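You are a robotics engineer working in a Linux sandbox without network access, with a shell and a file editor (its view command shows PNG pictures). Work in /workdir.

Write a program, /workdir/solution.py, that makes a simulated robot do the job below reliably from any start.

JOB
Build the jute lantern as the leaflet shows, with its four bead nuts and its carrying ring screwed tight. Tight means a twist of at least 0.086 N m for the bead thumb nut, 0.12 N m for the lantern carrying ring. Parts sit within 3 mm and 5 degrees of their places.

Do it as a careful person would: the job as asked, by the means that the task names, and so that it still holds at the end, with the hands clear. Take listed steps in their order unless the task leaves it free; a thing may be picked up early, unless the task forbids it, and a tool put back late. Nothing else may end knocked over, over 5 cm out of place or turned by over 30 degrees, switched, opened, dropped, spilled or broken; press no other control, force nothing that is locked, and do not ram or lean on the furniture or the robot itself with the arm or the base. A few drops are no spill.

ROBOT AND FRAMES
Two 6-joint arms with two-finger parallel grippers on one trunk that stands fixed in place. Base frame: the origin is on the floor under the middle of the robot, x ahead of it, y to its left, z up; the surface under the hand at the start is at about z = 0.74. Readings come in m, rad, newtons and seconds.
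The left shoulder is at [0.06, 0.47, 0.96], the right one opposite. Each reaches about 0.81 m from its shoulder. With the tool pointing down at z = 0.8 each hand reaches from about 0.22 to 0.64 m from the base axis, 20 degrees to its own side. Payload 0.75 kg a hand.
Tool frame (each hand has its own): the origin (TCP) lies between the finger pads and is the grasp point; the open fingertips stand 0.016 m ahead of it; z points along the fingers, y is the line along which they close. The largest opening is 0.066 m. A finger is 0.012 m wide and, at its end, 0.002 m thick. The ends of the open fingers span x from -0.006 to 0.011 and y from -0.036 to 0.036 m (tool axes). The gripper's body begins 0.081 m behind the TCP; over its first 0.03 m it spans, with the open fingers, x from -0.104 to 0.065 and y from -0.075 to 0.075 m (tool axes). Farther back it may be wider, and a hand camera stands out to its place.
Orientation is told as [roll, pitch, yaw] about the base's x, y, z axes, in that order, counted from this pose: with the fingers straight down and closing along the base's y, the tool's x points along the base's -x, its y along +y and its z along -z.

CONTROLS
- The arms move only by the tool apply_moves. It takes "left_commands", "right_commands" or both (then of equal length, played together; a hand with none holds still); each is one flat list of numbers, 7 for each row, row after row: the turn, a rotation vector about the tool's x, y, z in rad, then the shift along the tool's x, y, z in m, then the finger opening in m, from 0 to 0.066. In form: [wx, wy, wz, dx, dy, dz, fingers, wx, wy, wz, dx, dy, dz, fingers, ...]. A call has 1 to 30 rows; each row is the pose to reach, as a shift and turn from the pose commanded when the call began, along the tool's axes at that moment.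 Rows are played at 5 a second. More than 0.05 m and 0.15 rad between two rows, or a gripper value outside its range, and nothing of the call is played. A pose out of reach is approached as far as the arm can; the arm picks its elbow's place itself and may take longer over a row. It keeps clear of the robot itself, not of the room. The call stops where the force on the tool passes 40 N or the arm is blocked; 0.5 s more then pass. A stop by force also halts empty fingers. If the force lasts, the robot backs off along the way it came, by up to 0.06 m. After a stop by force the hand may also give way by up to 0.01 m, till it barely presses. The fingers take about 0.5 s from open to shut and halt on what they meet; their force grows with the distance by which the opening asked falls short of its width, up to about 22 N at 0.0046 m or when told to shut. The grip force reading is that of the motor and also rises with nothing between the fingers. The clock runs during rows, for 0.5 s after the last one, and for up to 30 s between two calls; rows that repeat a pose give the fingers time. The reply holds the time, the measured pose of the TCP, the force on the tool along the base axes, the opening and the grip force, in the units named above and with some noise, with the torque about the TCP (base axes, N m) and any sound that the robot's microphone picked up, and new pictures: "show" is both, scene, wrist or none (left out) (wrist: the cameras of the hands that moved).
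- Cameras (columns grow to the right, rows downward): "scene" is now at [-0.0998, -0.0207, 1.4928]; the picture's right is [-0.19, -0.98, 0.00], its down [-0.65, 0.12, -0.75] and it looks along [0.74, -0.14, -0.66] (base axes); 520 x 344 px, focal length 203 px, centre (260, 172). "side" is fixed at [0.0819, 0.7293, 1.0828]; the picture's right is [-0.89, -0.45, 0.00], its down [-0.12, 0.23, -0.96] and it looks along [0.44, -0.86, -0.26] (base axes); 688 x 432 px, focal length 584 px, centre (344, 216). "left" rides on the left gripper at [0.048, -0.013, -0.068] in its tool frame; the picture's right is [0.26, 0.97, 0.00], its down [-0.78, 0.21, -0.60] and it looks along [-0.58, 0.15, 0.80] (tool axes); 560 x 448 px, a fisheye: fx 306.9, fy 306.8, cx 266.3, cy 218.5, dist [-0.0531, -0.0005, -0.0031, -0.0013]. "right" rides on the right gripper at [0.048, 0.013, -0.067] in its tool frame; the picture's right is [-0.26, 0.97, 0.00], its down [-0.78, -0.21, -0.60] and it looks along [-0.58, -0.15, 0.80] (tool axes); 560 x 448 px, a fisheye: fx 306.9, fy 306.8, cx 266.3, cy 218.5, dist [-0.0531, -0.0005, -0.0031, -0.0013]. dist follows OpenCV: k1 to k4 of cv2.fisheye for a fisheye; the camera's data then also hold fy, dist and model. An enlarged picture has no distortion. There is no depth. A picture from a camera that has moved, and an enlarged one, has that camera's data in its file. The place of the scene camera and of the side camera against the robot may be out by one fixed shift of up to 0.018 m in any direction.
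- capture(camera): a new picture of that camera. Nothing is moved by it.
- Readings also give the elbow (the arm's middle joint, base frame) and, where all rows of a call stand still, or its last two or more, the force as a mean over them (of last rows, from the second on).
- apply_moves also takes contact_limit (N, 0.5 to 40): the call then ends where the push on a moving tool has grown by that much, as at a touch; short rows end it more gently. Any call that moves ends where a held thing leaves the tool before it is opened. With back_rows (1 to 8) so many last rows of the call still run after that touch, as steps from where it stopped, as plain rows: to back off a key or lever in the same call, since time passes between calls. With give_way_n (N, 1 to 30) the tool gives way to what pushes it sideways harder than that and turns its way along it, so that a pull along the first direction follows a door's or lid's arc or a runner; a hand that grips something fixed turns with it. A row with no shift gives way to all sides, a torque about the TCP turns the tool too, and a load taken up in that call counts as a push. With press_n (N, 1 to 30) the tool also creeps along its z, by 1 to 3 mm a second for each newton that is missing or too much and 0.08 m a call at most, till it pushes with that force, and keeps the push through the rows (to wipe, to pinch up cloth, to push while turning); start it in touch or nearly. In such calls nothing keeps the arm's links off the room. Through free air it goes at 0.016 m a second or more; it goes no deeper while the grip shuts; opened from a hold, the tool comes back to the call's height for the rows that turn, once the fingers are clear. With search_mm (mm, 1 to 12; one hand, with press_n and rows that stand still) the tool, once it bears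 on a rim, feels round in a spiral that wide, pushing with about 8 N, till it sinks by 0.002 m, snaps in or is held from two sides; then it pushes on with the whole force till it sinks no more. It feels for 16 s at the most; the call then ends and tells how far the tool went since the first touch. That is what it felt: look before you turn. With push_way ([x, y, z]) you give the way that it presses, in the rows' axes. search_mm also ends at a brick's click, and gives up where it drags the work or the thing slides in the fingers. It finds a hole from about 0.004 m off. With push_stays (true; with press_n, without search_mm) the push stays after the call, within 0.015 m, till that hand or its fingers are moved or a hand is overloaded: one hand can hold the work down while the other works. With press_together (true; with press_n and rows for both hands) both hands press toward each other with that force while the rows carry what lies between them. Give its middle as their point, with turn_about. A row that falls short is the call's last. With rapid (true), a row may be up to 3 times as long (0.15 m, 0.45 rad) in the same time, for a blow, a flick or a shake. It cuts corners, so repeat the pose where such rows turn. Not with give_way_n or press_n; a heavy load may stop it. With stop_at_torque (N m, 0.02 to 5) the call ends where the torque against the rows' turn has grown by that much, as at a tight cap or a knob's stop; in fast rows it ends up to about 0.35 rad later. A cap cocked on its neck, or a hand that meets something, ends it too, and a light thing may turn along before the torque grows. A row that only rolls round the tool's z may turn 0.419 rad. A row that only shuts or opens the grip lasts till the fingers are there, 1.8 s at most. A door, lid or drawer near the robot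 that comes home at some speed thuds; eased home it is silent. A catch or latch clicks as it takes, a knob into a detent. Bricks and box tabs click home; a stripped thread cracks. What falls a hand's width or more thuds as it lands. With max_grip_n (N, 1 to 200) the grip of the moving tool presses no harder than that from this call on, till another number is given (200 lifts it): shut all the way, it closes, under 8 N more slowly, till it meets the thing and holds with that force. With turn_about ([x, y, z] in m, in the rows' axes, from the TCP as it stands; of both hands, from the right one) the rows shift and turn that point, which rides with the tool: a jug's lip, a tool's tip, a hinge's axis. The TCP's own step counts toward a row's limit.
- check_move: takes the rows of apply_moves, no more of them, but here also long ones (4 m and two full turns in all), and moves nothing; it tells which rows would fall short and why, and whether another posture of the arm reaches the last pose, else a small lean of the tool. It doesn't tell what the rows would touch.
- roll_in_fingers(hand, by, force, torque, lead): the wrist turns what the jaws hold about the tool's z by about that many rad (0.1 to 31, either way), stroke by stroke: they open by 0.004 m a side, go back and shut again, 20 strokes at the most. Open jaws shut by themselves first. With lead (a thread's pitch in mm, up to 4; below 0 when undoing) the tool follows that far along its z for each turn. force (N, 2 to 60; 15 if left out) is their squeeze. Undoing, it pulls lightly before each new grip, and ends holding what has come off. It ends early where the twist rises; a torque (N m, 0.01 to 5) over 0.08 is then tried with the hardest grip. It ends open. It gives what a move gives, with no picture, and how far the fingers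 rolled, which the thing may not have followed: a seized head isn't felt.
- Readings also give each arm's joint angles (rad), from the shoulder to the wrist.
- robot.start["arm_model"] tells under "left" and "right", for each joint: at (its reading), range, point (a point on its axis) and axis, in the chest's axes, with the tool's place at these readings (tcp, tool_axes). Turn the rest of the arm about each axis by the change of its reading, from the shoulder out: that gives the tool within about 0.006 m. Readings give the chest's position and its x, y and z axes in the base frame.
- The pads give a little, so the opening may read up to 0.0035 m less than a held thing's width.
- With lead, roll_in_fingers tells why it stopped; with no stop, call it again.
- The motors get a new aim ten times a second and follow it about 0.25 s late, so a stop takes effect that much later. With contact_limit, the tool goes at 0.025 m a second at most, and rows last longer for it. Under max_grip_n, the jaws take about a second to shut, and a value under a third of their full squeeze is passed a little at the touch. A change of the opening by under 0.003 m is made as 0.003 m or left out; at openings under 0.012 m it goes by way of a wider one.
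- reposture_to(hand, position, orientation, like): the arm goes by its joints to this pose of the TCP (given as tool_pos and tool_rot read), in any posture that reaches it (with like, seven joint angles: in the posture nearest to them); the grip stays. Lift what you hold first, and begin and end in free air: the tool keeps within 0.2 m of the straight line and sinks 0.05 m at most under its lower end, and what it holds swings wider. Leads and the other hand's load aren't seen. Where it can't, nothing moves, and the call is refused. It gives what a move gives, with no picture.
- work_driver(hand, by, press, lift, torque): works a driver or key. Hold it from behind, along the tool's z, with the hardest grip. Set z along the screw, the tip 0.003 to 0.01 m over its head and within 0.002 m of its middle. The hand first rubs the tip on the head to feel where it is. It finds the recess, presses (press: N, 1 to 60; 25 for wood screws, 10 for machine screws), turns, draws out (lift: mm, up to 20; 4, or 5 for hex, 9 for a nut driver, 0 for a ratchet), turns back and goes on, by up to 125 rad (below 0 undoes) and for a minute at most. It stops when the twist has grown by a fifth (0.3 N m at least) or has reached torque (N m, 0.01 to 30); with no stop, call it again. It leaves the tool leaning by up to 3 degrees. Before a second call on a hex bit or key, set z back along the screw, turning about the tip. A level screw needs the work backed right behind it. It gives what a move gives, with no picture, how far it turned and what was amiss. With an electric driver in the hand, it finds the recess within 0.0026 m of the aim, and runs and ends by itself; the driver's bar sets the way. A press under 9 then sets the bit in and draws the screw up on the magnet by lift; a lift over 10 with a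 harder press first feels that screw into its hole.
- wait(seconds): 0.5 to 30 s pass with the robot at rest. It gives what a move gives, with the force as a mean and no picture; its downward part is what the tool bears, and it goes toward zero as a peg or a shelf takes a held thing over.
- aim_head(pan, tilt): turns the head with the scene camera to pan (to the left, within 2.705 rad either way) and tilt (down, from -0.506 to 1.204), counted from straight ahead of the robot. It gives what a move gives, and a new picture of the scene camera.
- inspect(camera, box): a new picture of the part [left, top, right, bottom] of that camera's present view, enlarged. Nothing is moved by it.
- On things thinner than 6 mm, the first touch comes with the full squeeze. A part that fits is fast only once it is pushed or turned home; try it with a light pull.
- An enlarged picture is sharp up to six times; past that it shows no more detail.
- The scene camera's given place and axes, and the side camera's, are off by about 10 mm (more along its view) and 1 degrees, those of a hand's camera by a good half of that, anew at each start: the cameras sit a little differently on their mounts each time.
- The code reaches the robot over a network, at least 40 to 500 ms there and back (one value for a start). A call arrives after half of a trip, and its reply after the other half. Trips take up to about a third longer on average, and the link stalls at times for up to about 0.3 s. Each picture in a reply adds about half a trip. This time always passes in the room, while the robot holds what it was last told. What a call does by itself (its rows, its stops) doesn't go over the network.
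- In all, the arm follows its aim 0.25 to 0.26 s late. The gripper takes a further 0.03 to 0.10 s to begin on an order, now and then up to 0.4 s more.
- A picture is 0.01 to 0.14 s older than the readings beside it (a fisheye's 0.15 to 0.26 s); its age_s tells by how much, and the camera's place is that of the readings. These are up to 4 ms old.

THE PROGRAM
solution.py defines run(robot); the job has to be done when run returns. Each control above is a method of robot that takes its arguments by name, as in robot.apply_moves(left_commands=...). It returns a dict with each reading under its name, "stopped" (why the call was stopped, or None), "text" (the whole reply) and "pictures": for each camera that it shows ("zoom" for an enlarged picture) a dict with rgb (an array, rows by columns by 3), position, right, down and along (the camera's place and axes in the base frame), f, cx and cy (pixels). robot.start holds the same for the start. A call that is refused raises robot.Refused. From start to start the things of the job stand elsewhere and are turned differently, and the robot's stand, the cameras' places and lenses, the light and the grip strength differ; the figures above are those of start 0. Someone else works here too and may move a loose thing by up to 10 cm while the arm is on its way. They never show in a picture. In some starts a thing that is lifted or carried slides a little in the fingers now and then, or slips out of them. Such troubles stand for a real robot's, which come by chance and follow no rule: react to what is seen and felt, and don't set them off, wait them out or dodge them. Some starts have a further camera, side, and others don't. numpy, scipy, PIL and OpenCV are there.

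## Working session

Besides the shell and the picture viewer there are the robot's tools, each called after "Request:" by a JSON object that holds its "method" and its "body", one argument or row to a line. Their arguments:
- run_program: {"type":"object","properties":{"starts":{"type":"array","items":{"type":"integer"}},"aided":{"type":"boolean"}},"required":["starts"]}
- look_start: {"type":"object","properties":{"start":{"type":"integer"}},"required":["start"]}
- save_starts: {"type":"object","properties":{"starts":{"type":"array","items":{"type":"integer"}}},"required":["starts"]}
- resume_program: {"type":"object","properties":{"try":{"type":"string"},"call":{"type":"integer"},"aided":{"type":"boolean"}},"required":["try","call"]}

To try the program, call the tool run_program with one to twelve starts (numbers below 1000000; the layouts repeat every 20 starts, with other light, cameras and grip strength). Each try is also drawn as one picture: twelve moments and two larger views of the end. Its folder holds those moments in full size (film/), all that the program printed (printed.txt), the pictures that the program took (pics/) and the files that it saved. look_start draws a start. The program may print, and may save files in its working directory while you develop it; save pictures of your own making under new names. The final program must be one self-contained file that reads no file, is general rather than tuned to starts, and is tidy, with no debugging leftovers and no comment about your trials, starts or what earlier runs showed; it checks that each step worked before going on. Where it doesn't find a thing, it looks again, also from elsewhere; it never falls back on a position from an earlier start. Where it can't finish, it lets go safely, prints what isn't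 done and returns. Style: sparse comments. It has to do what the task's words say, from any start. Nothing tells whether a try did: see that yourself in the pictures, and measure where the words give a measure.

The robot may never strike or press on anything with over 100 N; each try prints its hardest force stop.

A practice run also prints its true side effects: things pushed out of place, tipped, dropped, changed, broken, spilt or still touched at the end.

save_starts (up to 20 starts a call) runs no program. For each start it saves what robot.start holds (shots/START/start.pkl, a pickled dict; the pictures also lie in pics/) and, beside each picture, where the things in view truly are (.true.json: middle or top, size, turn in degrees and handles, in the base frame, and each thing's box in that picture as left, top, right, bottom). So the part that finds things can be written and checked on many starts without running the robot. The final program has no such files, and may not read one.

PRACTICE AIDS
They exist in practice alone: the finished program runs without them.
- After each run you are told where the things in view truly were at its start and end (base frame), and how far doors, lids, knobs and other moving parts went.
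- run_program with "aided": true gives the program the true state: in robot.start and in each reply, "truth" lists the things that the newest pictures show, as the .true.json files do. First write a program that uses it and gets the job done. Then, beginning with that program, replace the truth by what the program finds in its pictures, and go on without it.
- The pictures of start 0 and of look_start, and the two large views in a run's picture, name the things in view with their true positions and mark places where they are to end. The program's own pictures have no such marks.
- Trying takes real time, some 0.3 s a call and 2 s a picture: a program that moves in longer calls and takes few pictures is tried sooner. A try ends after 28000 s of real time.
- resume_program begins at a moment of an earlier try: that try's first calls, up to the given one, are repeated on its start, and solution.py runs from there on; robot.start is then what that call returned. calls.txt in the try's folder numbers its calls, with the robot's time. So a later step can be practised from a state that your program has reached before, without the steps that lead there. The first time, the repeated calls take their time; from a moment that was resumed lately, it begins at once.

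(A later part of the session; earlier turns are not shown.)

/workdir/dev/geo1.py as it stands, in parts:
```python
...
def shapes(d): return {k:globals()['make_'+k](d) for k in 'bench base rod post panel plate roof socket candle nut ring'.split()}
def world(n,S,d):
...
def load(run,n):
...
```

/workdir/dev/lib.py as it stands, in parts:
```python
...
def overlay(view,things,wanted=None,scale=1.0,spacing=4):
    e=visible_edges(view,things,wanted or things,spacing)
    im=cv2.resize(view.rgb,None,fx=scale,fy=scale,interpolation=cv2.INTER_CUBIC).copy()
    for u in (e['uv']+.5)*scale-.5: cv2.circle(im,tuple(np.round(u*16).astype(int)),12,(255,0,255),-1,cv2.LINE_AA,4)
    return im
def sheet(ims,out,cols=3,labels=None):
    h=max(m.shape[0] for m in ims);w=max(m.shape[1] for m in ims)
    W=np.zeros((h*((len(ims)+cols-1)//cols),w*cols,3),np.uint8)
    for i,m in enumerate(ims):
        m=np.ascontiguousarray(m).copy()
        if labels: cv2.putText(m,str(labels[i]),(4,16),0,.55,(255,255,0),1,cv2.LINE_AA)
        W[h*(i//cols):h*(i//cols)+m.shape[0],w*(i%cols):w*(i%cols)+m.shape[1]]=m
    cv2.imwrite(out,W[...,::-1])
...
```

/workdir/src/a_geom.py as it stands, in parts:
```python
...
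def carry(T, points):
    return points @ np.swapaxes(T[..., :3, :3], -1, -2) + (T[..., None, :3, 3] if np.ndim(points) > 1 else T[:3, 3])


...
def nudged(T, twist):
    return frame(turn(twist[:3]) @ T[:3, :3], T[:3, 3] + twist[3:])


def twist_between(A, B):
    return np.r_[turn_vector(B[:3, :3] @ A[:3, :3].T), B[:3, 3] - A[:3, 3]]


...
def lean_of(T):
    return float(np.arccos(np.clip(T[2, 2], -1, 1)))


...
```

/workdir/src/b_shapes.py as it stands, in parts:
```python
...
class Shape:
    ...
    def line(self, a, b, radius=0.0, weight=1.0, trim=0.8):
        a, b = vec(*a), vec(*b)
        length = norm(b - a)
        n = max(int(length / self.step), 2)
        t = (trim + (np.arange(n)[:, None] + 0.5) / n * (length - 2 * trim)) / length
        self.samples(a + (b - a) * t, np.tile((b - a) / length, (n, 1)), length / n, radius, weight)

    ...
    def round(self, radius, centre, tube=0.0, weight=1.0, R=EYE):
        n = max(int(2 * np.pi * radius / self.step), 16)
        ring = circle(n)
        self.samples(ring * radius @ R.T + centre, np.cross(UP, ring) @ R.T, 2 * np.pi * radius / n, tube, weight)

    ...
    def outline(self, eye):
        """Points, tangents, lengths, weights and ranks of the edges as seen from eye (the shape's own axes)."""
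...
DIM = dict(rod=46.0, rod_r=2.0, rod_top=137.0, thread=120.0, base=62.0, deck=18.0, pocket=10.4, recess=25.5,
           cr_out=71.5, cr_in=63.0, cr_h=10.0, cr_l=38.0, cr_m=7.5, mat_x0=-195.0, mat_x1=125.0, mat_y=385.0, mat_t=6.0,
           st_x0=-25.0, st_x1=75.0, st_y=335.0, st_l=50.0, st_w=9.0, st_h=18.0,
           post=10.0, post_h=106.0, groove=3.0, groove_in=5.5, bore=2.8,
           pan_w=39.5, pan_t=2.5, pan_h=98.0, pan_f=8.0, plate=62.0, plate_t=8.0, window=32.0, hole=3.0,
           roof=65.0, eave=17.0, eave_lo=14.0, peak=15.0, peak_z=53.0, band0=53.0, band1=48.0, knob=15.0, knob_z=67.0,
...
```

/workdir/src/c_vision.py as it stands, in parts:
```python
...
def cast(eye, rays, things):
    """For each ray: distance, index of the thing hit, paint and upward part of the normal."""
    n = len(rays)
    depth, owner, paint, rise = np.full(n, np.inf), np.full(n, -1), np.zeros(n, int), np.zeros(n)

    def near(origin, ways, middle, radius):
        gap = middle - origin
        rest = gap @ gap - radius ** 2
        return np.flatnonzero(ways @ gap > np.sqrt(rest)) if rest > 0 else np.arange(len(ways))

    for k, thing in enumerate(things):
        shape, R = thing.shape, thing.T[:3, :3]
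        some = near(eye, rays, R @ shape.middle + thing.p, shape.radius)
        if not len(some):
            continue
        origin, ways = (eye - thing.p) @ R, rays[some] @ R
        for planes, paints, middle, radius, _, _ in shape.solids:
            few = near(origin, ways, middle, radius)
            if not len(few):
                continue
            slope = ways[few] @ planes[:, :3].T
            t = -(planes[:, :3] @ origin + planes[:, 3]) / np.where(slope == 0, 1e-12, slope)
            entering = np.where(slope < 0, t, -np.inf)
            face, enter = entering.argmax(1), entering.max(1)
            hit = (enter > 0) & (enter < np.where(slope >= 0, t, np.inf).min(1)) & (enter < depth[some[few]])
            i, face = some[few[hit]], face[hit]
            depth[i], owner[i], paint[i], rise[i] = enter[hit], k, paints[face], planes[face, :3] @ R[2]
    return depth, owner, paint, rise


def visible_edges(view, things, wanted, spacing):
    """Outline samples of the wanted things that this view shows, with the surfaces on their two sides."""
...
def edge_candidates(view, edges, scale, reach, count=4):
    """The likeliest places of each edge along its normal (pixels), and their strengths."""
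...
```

View /tmp/g17.png

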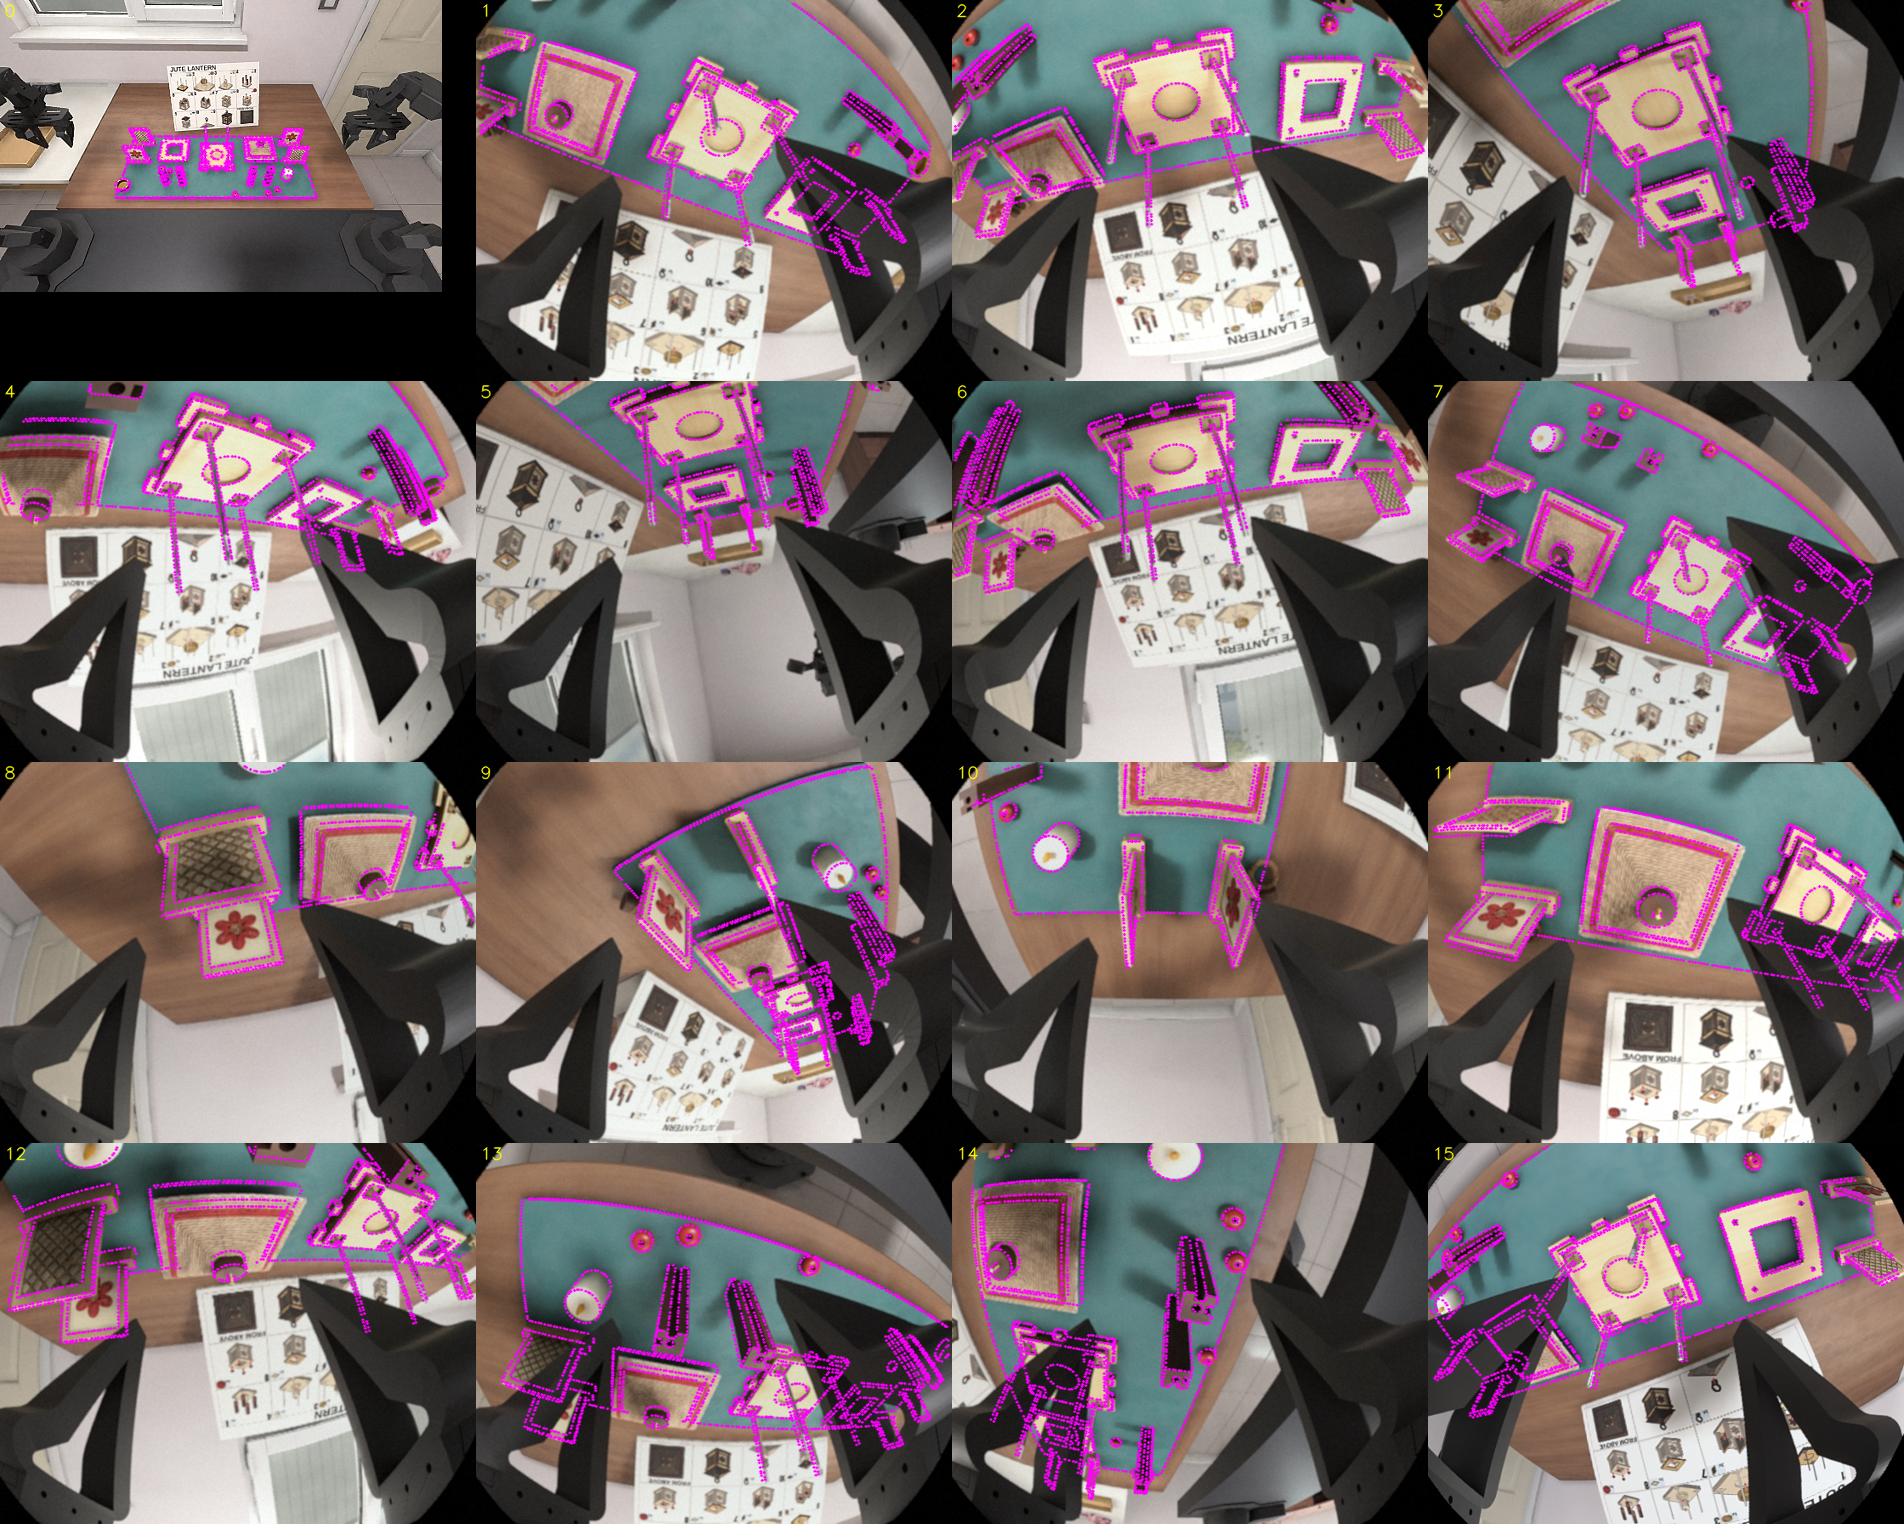

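```bash
cd /workdir; python3 - <<'EOF'
import re
s=open('src/b_shapes.py').read()
s=s.replace("n = max(int(length / self.step), 2)","n = max(int(length / self.step + 0.013), 2)")
open('src/b_shapes.py','w').write(s)
s=open('src/c_vision.py').read()
s=s.replace("np.full(n, np.inf), np.full(n, -1)","np.full(n, 9.0), np.full(n, -1)")
open('src/c_vision.py','w').write(s)
EOF
cat > dev/bundle.py <<'EOF'
import scipy.sparse as sp
def bundle(sets,d,keys,make,iters=8,reach0=12,dimsig=3.0,verbose=True):
    """sets: list of (W, [(cam,views)]); things with cov are free. W's things have .kind = key of make(d)."""
    d=dict(d); d0=dict(d)
    bodies=[b for W,G in sets for b in W if b.cov is not None]+[c for W,G in sets for c,v in G if c.cov is not None]
    bodies=list({id(b):b for b in bodies}.values())
    col={id(b):len(keys)+6*i for i,b in enumerate(bodies)}; N=len(keys)+6*len(bodies); T0=[b.T.copy() for b in bodies]
    for it in range(iters):
        S=make(d); dS={}
        for k in keys:
            e=dict(d); e[k]+=1e-3; S2=make(e)
            for n in S:
                a,b=S[n].outline(vec(.1,.1,.2))[0],S2[n].outline(vec(.1,.1,.2))[0]
                if a.shape==b.shape and np.abs(a-b).max()>1e-10: dS.setdefault(n,[]).append((k,S2[n]))
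        rows=[]
        for W,G in sets:
            for b in W: b.shape=S[b.name]
            for cam,views in G:
                for v in views:
                    if hasattr(v,'pre'): v.pre()
                    WW=W+getattr(v,'extra',[])
                    e=visible_edges(v,WW,[b for b in W if not getattr(b,'mute',0)],6)
                    if not len(e['X']): continue
                    pl,st=edge_candidates(v,e,1,max(int(reach0*.75**it),5))
                    J=np.zeros((len(pl),N),np.float32)
                    if id(cam) in col: J[:,col[id(cam)]:col[id(cam)]+6]=-np.c_[np.cross(e['X']-cam.p,e['pull']),e['pull']]
                    for k in np.unique(e['owner']):
                        m=e['owner']==k; b=W[k]
                        if id(b) in col: J[m,col[id(b)]:col[id(b)]+6]=np.c_[np.cross(e['X'][m]-b.p,e['pull'][m]),e['pull'][m]]
                        eye=carry(inv(b.T),cam.p); P=b.shape.outline(eye)[0]
                        for key,s2 in dS.get(b.name,[]):
                            dX=(s2.outline(eye)[0]-P)[e['index'][m]]@b.T[:3,:3].T/1e-3
                            J[m,keys.index(key)]=np.sum(dX*e['pull'][m],1)
                    rows.append((sp.csr_matrix(J),pl,st,np.hypot(.8,.1*norm(e['pull'],axis=1)*MM)))
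        J=sp.vstack([r[0] for r in rows]).astype(float).tocsr(); pl,st,wd=(np.concatenate([r[i] for r in rows]) for i in(1,2,3))
        P=np.zeros((N,N)); mean=np.zeros(N)
        for i,k in enumerate(keys): P[i,i]=1/dimsig**2; mean[i]=d0[k]-d[k]
        for b,T in zip(bodies,T0):
            c=col[id(b)]; P[c:c+6,c:c+6]=np.linalg.inv(b.cov); mean[c:c+6]=twist_between(b.T,T)
        z=np.zeros(N)
        for sg in np.geomspace(max(reach0/3*.7**it,1),1,8):
            miss=(pl-(J@z)[:,None]); s2=(wd*sg)**2; f=st*np.exp(-.5*miss**2/s2[:,None]); tot=f.sum(1)+.12
            w=f.sum(1)/tot/s2*.25; H=(J.T@sp.diags(w)@J).toarray()+P
            z+=np.linalg.solve(H,J.T@((f*miss).sum(1)/tot/s2*.25)+P@(mean-z))
        for i,k in enumerate(keys): d[k]+=z[i]
        for b in bodies: b.T=nudged(b.T,z[col[id(b)]:col[id(b)]+6])
        if verbose: print(it,len(pl),np.mean(1-.12/tot).round(3),flush=True)
    sd=np.sqrt(np.diag(np.linalg.inv(H)))
    print('; '.join(f'{k} {d[k]:.2f}({sd[i]:.2f})' for i,k in enumerate(keys)))
    return d
EOF
cat > dev/geo2.py <<'EOF'
__name__='x'
exec(open('/workdir/dev/geo1.py').read()); exec(open('/workdir/dev/bundle.py').read())
d=dict(DIM); d.update(eave=25,eave_lo=22,peak_z=55,band0=55,band1=49)
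S=shapes(d); res=pickle.load(open('/tmp/cams.pkl','rb')); sets=[]
for run,n in (('005_start17',17),('005_start4',4)):
    W=world(n,S,d); G=load(run,n)
    for (c,v),T in zip(G,res[n]): c.T=T
    sets.append((W,G))
keys=[k for k in d if k not in('thread','plug','sock_floor','ring','ring_t','ring_z','hub','hub_h','post_h','rod_top','stud_z')]
d=bundle(sets,d,keys,shapes,iters=8,reach0=20)
pickle.dump((d,[[b.T for b in W] for W,G in sets],[[c.T for c,v in G] for W,G in sets]),open('/workdir/dev/geo2.pkl','wb'))
for W,G in sets:
    print([(b.name,(b.p/MM).round(1).tolist(),round(lean_of(b.T)/DEG,1)) for b in W if b.cov is not None])
W,G=sets[0]; W2,G2=sets[1]
sheet([overlay(G[i][1][1],W,spacing=8) for i in(3,4,5,12,13,26)]+[overlay(G2[i][1][1],W2,spacing=8) for i in(9,12,13)],'/tmp/a.png',3)
EOF
time python3 dev/geo2.py
```

```text
0 126053 0.611
1 125720 0.643
2 125600 0.654
3 125871 0.659
4 125937 0.662
5 125968 0.664
6 125979 0.663
7 125989 0.664
rod 46.07(0.01); rod_r 2.33(0.01); base 61.96(0.01); deck 17.22(0.03); pocket 10.27(0.01); recess 25.59(0.01); cr_out 72.07(0.02); cr_in 63.09(0.02); cr_h 9.13(0.03); cr_l 38.76(0.03); cr_m 8.15(0.02); mat_x0 -190.74(0.05); mat_x1 128.23(0.05); mat_y 388.75(0.08); mat_t 6.53(0.12); st_x0 -20.93(0.04); st_x1 79.11(0.05); st_y 334.88(0.07); st_l 48.27(0.03); st_w 11.25(0.02); st_h 16.08(0.05); post 9.89(0.01); groove 2.99(0.01); groove_in 5.67(0.04); bore 2.92(0.03); pan_w 39.49(0.02); pan_t 2.47(0.01); pan_h 97.53(0.36); pan_f 8.79(0.02); plate 61.67(0.02); plate_t 8.39(0.04); window 31.66(0.02); hole 3.03(0.04); roof 65.39(0.02); eave 30.72(0.04); eave_lo 26.32(0.05); peak 13.52(0.28); peak_z 55.13(0.09); band0 55.52(0.02); band1 48.96(0.02); knob 14.73(0.03); knob_z 67.30(0.07); stud 2.84(0.06); sock 23.29(0.11); sock_in 22.92(0.15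); sock_h 14.11(0.20); wax 19.16(0.06); wax_h 38.85(0.17); bead 10.63(0.05); bead_h 9.72(0.20); bead_hole 2.00(0.14)
[('candle', [-99.7, -284.8, 0.0], 0.0), ('nut', [-181.7, -73.3, 7.5], 0.0), ('nut', [-177.6, -198.6, 8.1], 0.0), ('nut', [-162.0, -239.7, 7.7], 0.0), ('nut', [-74.9, 192.7, 8.1], 0.0), ('socket', [-143.9, 366.7, 0.0], 0.0), ('post', [-131.2, -200.0, 0.0], 0.0), ('post', [-131.2, -134.8, -0.0], 0.0), ('post', [-130.7, 134.9, 0.0], 0.0), ('post', [-131.3, 199.5, 0.0], 0.0), ('roof', [34.4, -189.9, 0.0], 0.0), ('plate', [34.4, 189.9, 7.7], 0.0), ('panel', [-21.1, -334.7, 1.9], 0.2), ('panel', [79.1, 334.8, 1.9], 0.2), ('panel', [-20.9, 334.6, 1.9], 0.1), ('panel', [79.1, -334.9, 1.6], 0.3)]
[('candle', [-56.8, -326.7, 0.0], 0.0), ('nut', [-190.1, -186.7, 7.8], 0.0), ('nut', [-173.9, -72.4, 7.9], 0.0), ('nut', [-166.6, 13.9, 7.5], 0.0), ('nut', [-80.9, -223.5, 7.5], 0.0), ('socket', [-138.0, 383.8, -0.0], 0.0), ('post', [-131.8, -199.6, 0.0], 0.0), ('post', [-131.1, -134.8, 0.0], 0.0), ('post', [-130.9, 134.7, -0.0], 0.0), ('post', [-131.5, 199.6, 0.0], 0.0), ('roof', [30.5, -164.0, -0.0], 0.0), ('plate', [34.3, 189.9, 7.7], 0.0), ('panel', [-21.0, -334.5, 2.2], 0.2), ('panel', [79.1, 334.9, 2.1], 0.3), ('panel', [-21.1, 334.7, 1.9], 0.3), ('panel', [79.2, -334.8, 2.1], 0.1)]
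real	1m16.368s
user	1m14.591s
sys	0m1.720s
```

View /tmp/a.png

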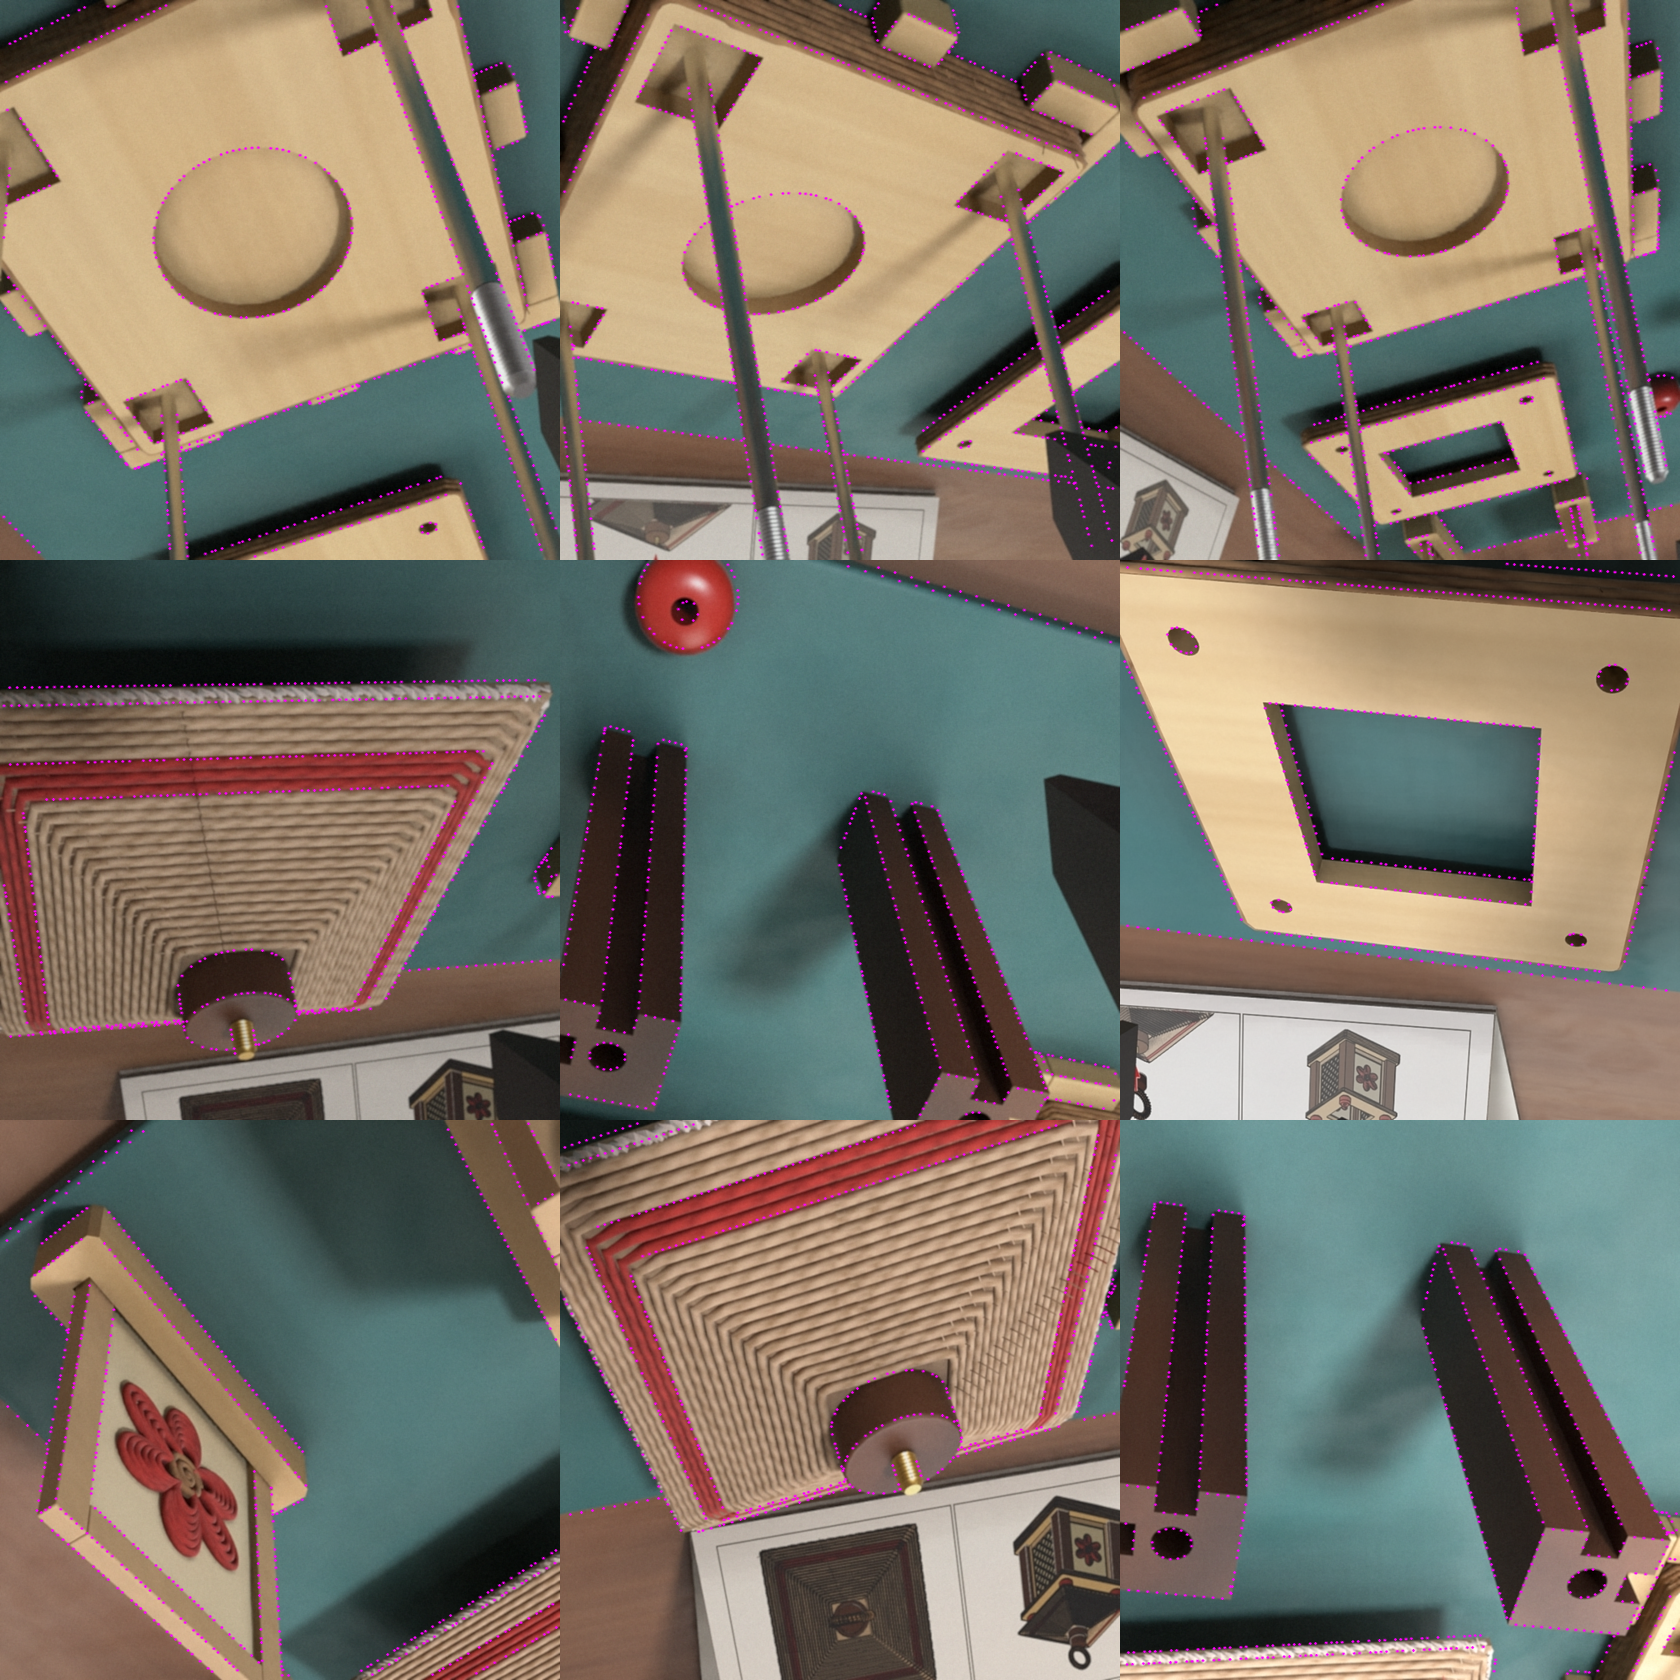

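```bash
cd /workdir; ls -la . src dev tools runs; wc -l src/* dev/*.py
```

```text
.:
total 44
drwxr-xr-x  9 agent agent 4096 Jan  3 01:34 .
drwxr-xr-x 22 root  root  4096 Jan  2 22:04 ..
drwxr-xr-x  3 agent agent 4096 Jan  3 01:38 dev
drwxr-xr-x  2 agent agent 4096 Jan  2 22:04 pics
drwxr-xr-x 11 agent agent 4096 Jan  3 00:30 runs
drwxr-xr-x 22 agent agent 4096 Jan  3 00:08 shots
-rw-r--r--  1 agent agent 3227 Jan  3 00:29 solution.py
drwxr-xr-x  2 agent agent 4096 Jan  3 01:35 src
drwxr-xr-x  3 agent agent 4096 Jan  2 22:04 start0
drwxr-xr-x  2 agent agent 4096 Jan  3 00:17 tools

dev:
total 56
drwxr-xr-x 3 agent agent  4096 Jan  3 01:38 .
drwxr-xr-x 9 agent agent  4096 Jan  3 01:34 ..
drwxr-xr-x 2 agent agent  4096 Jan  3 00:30 __pycache__
-rw-r--r-- 1 agent agent  3150 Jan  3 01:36 bundle.py
-rw-r--r-- 1 agent agent  2346 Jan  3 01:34 geo1.py
-rw-r--r-- 1 agent agent 18053 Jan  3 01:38 geo2.pkl
-rw-r--r-- 1 agent agent   971 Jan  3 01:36 geo2.py
-rw-r--r-- 1 agent agent  4371 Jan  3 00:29 k0.py
-rw-r--r-- 1 agent agent  1566 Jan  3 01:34 lib.py

runs:
total 44
drwxr-xr-x 11 agent agent 4096 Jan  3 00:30 .
drwxr-xr-x  9 agent agent 4096 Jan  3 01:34 ..
drwxr-xr-x  4 agent agent 4096 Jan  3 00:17 002_start0
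drwxr-xr-x  4 agent agent 4096 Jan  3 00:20 003_start0
drwxr-xr-x  4 agent agent 4096 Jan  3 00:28 004_start0
drwxr-xr-x  4 agent agent 4096 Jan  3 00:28 004_start1
drwxr-xr-x  4 agent agent 4096 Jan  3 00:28 004_start2
drwxr-xr-x  4 agent agent 4096 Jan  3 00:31 005_start0
drwxr-xr-x  4 agent agent 4096 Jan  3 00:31 005_start10
drwxr-xr-x  4 agent agent 4096 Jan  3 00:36 005_start17
drwxr-xr-x  4 agent agent 4096 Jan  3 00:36 005_start4

src:
total 44
drwxr-xr-x 2 agent agent  4096 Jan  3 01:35 .
drwxr-xr-x 9 agent agent  4096 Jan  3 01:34 ..
-rw-r--r-- 1 agent agent  2762 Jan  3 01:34 a_geom.py
-rw-r--r-- 1 agent agent 12506 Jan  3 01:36 b_shapes.py
-rw-r--r-- 1 agent agent 13339 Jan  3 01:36 c_vision.py

tools:
total 12
drwxr-xr-x 2 agent agent 4096 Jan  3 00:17 .
drwxr-xr-x 9 agent agent 4096 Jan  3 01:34 ..
-rw-r--r-- 1 agent agent  642 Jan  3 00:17 mont.py
  120 src/a_geom.py
  257 src/b_shapes.py
  252 src/c_vision.py
   50 dev/bundle.py
   36 dev/geo1.py
   15 dev/geo2.py
   67 dev/k0.py
   24 dev/lib.py
  821 total
```

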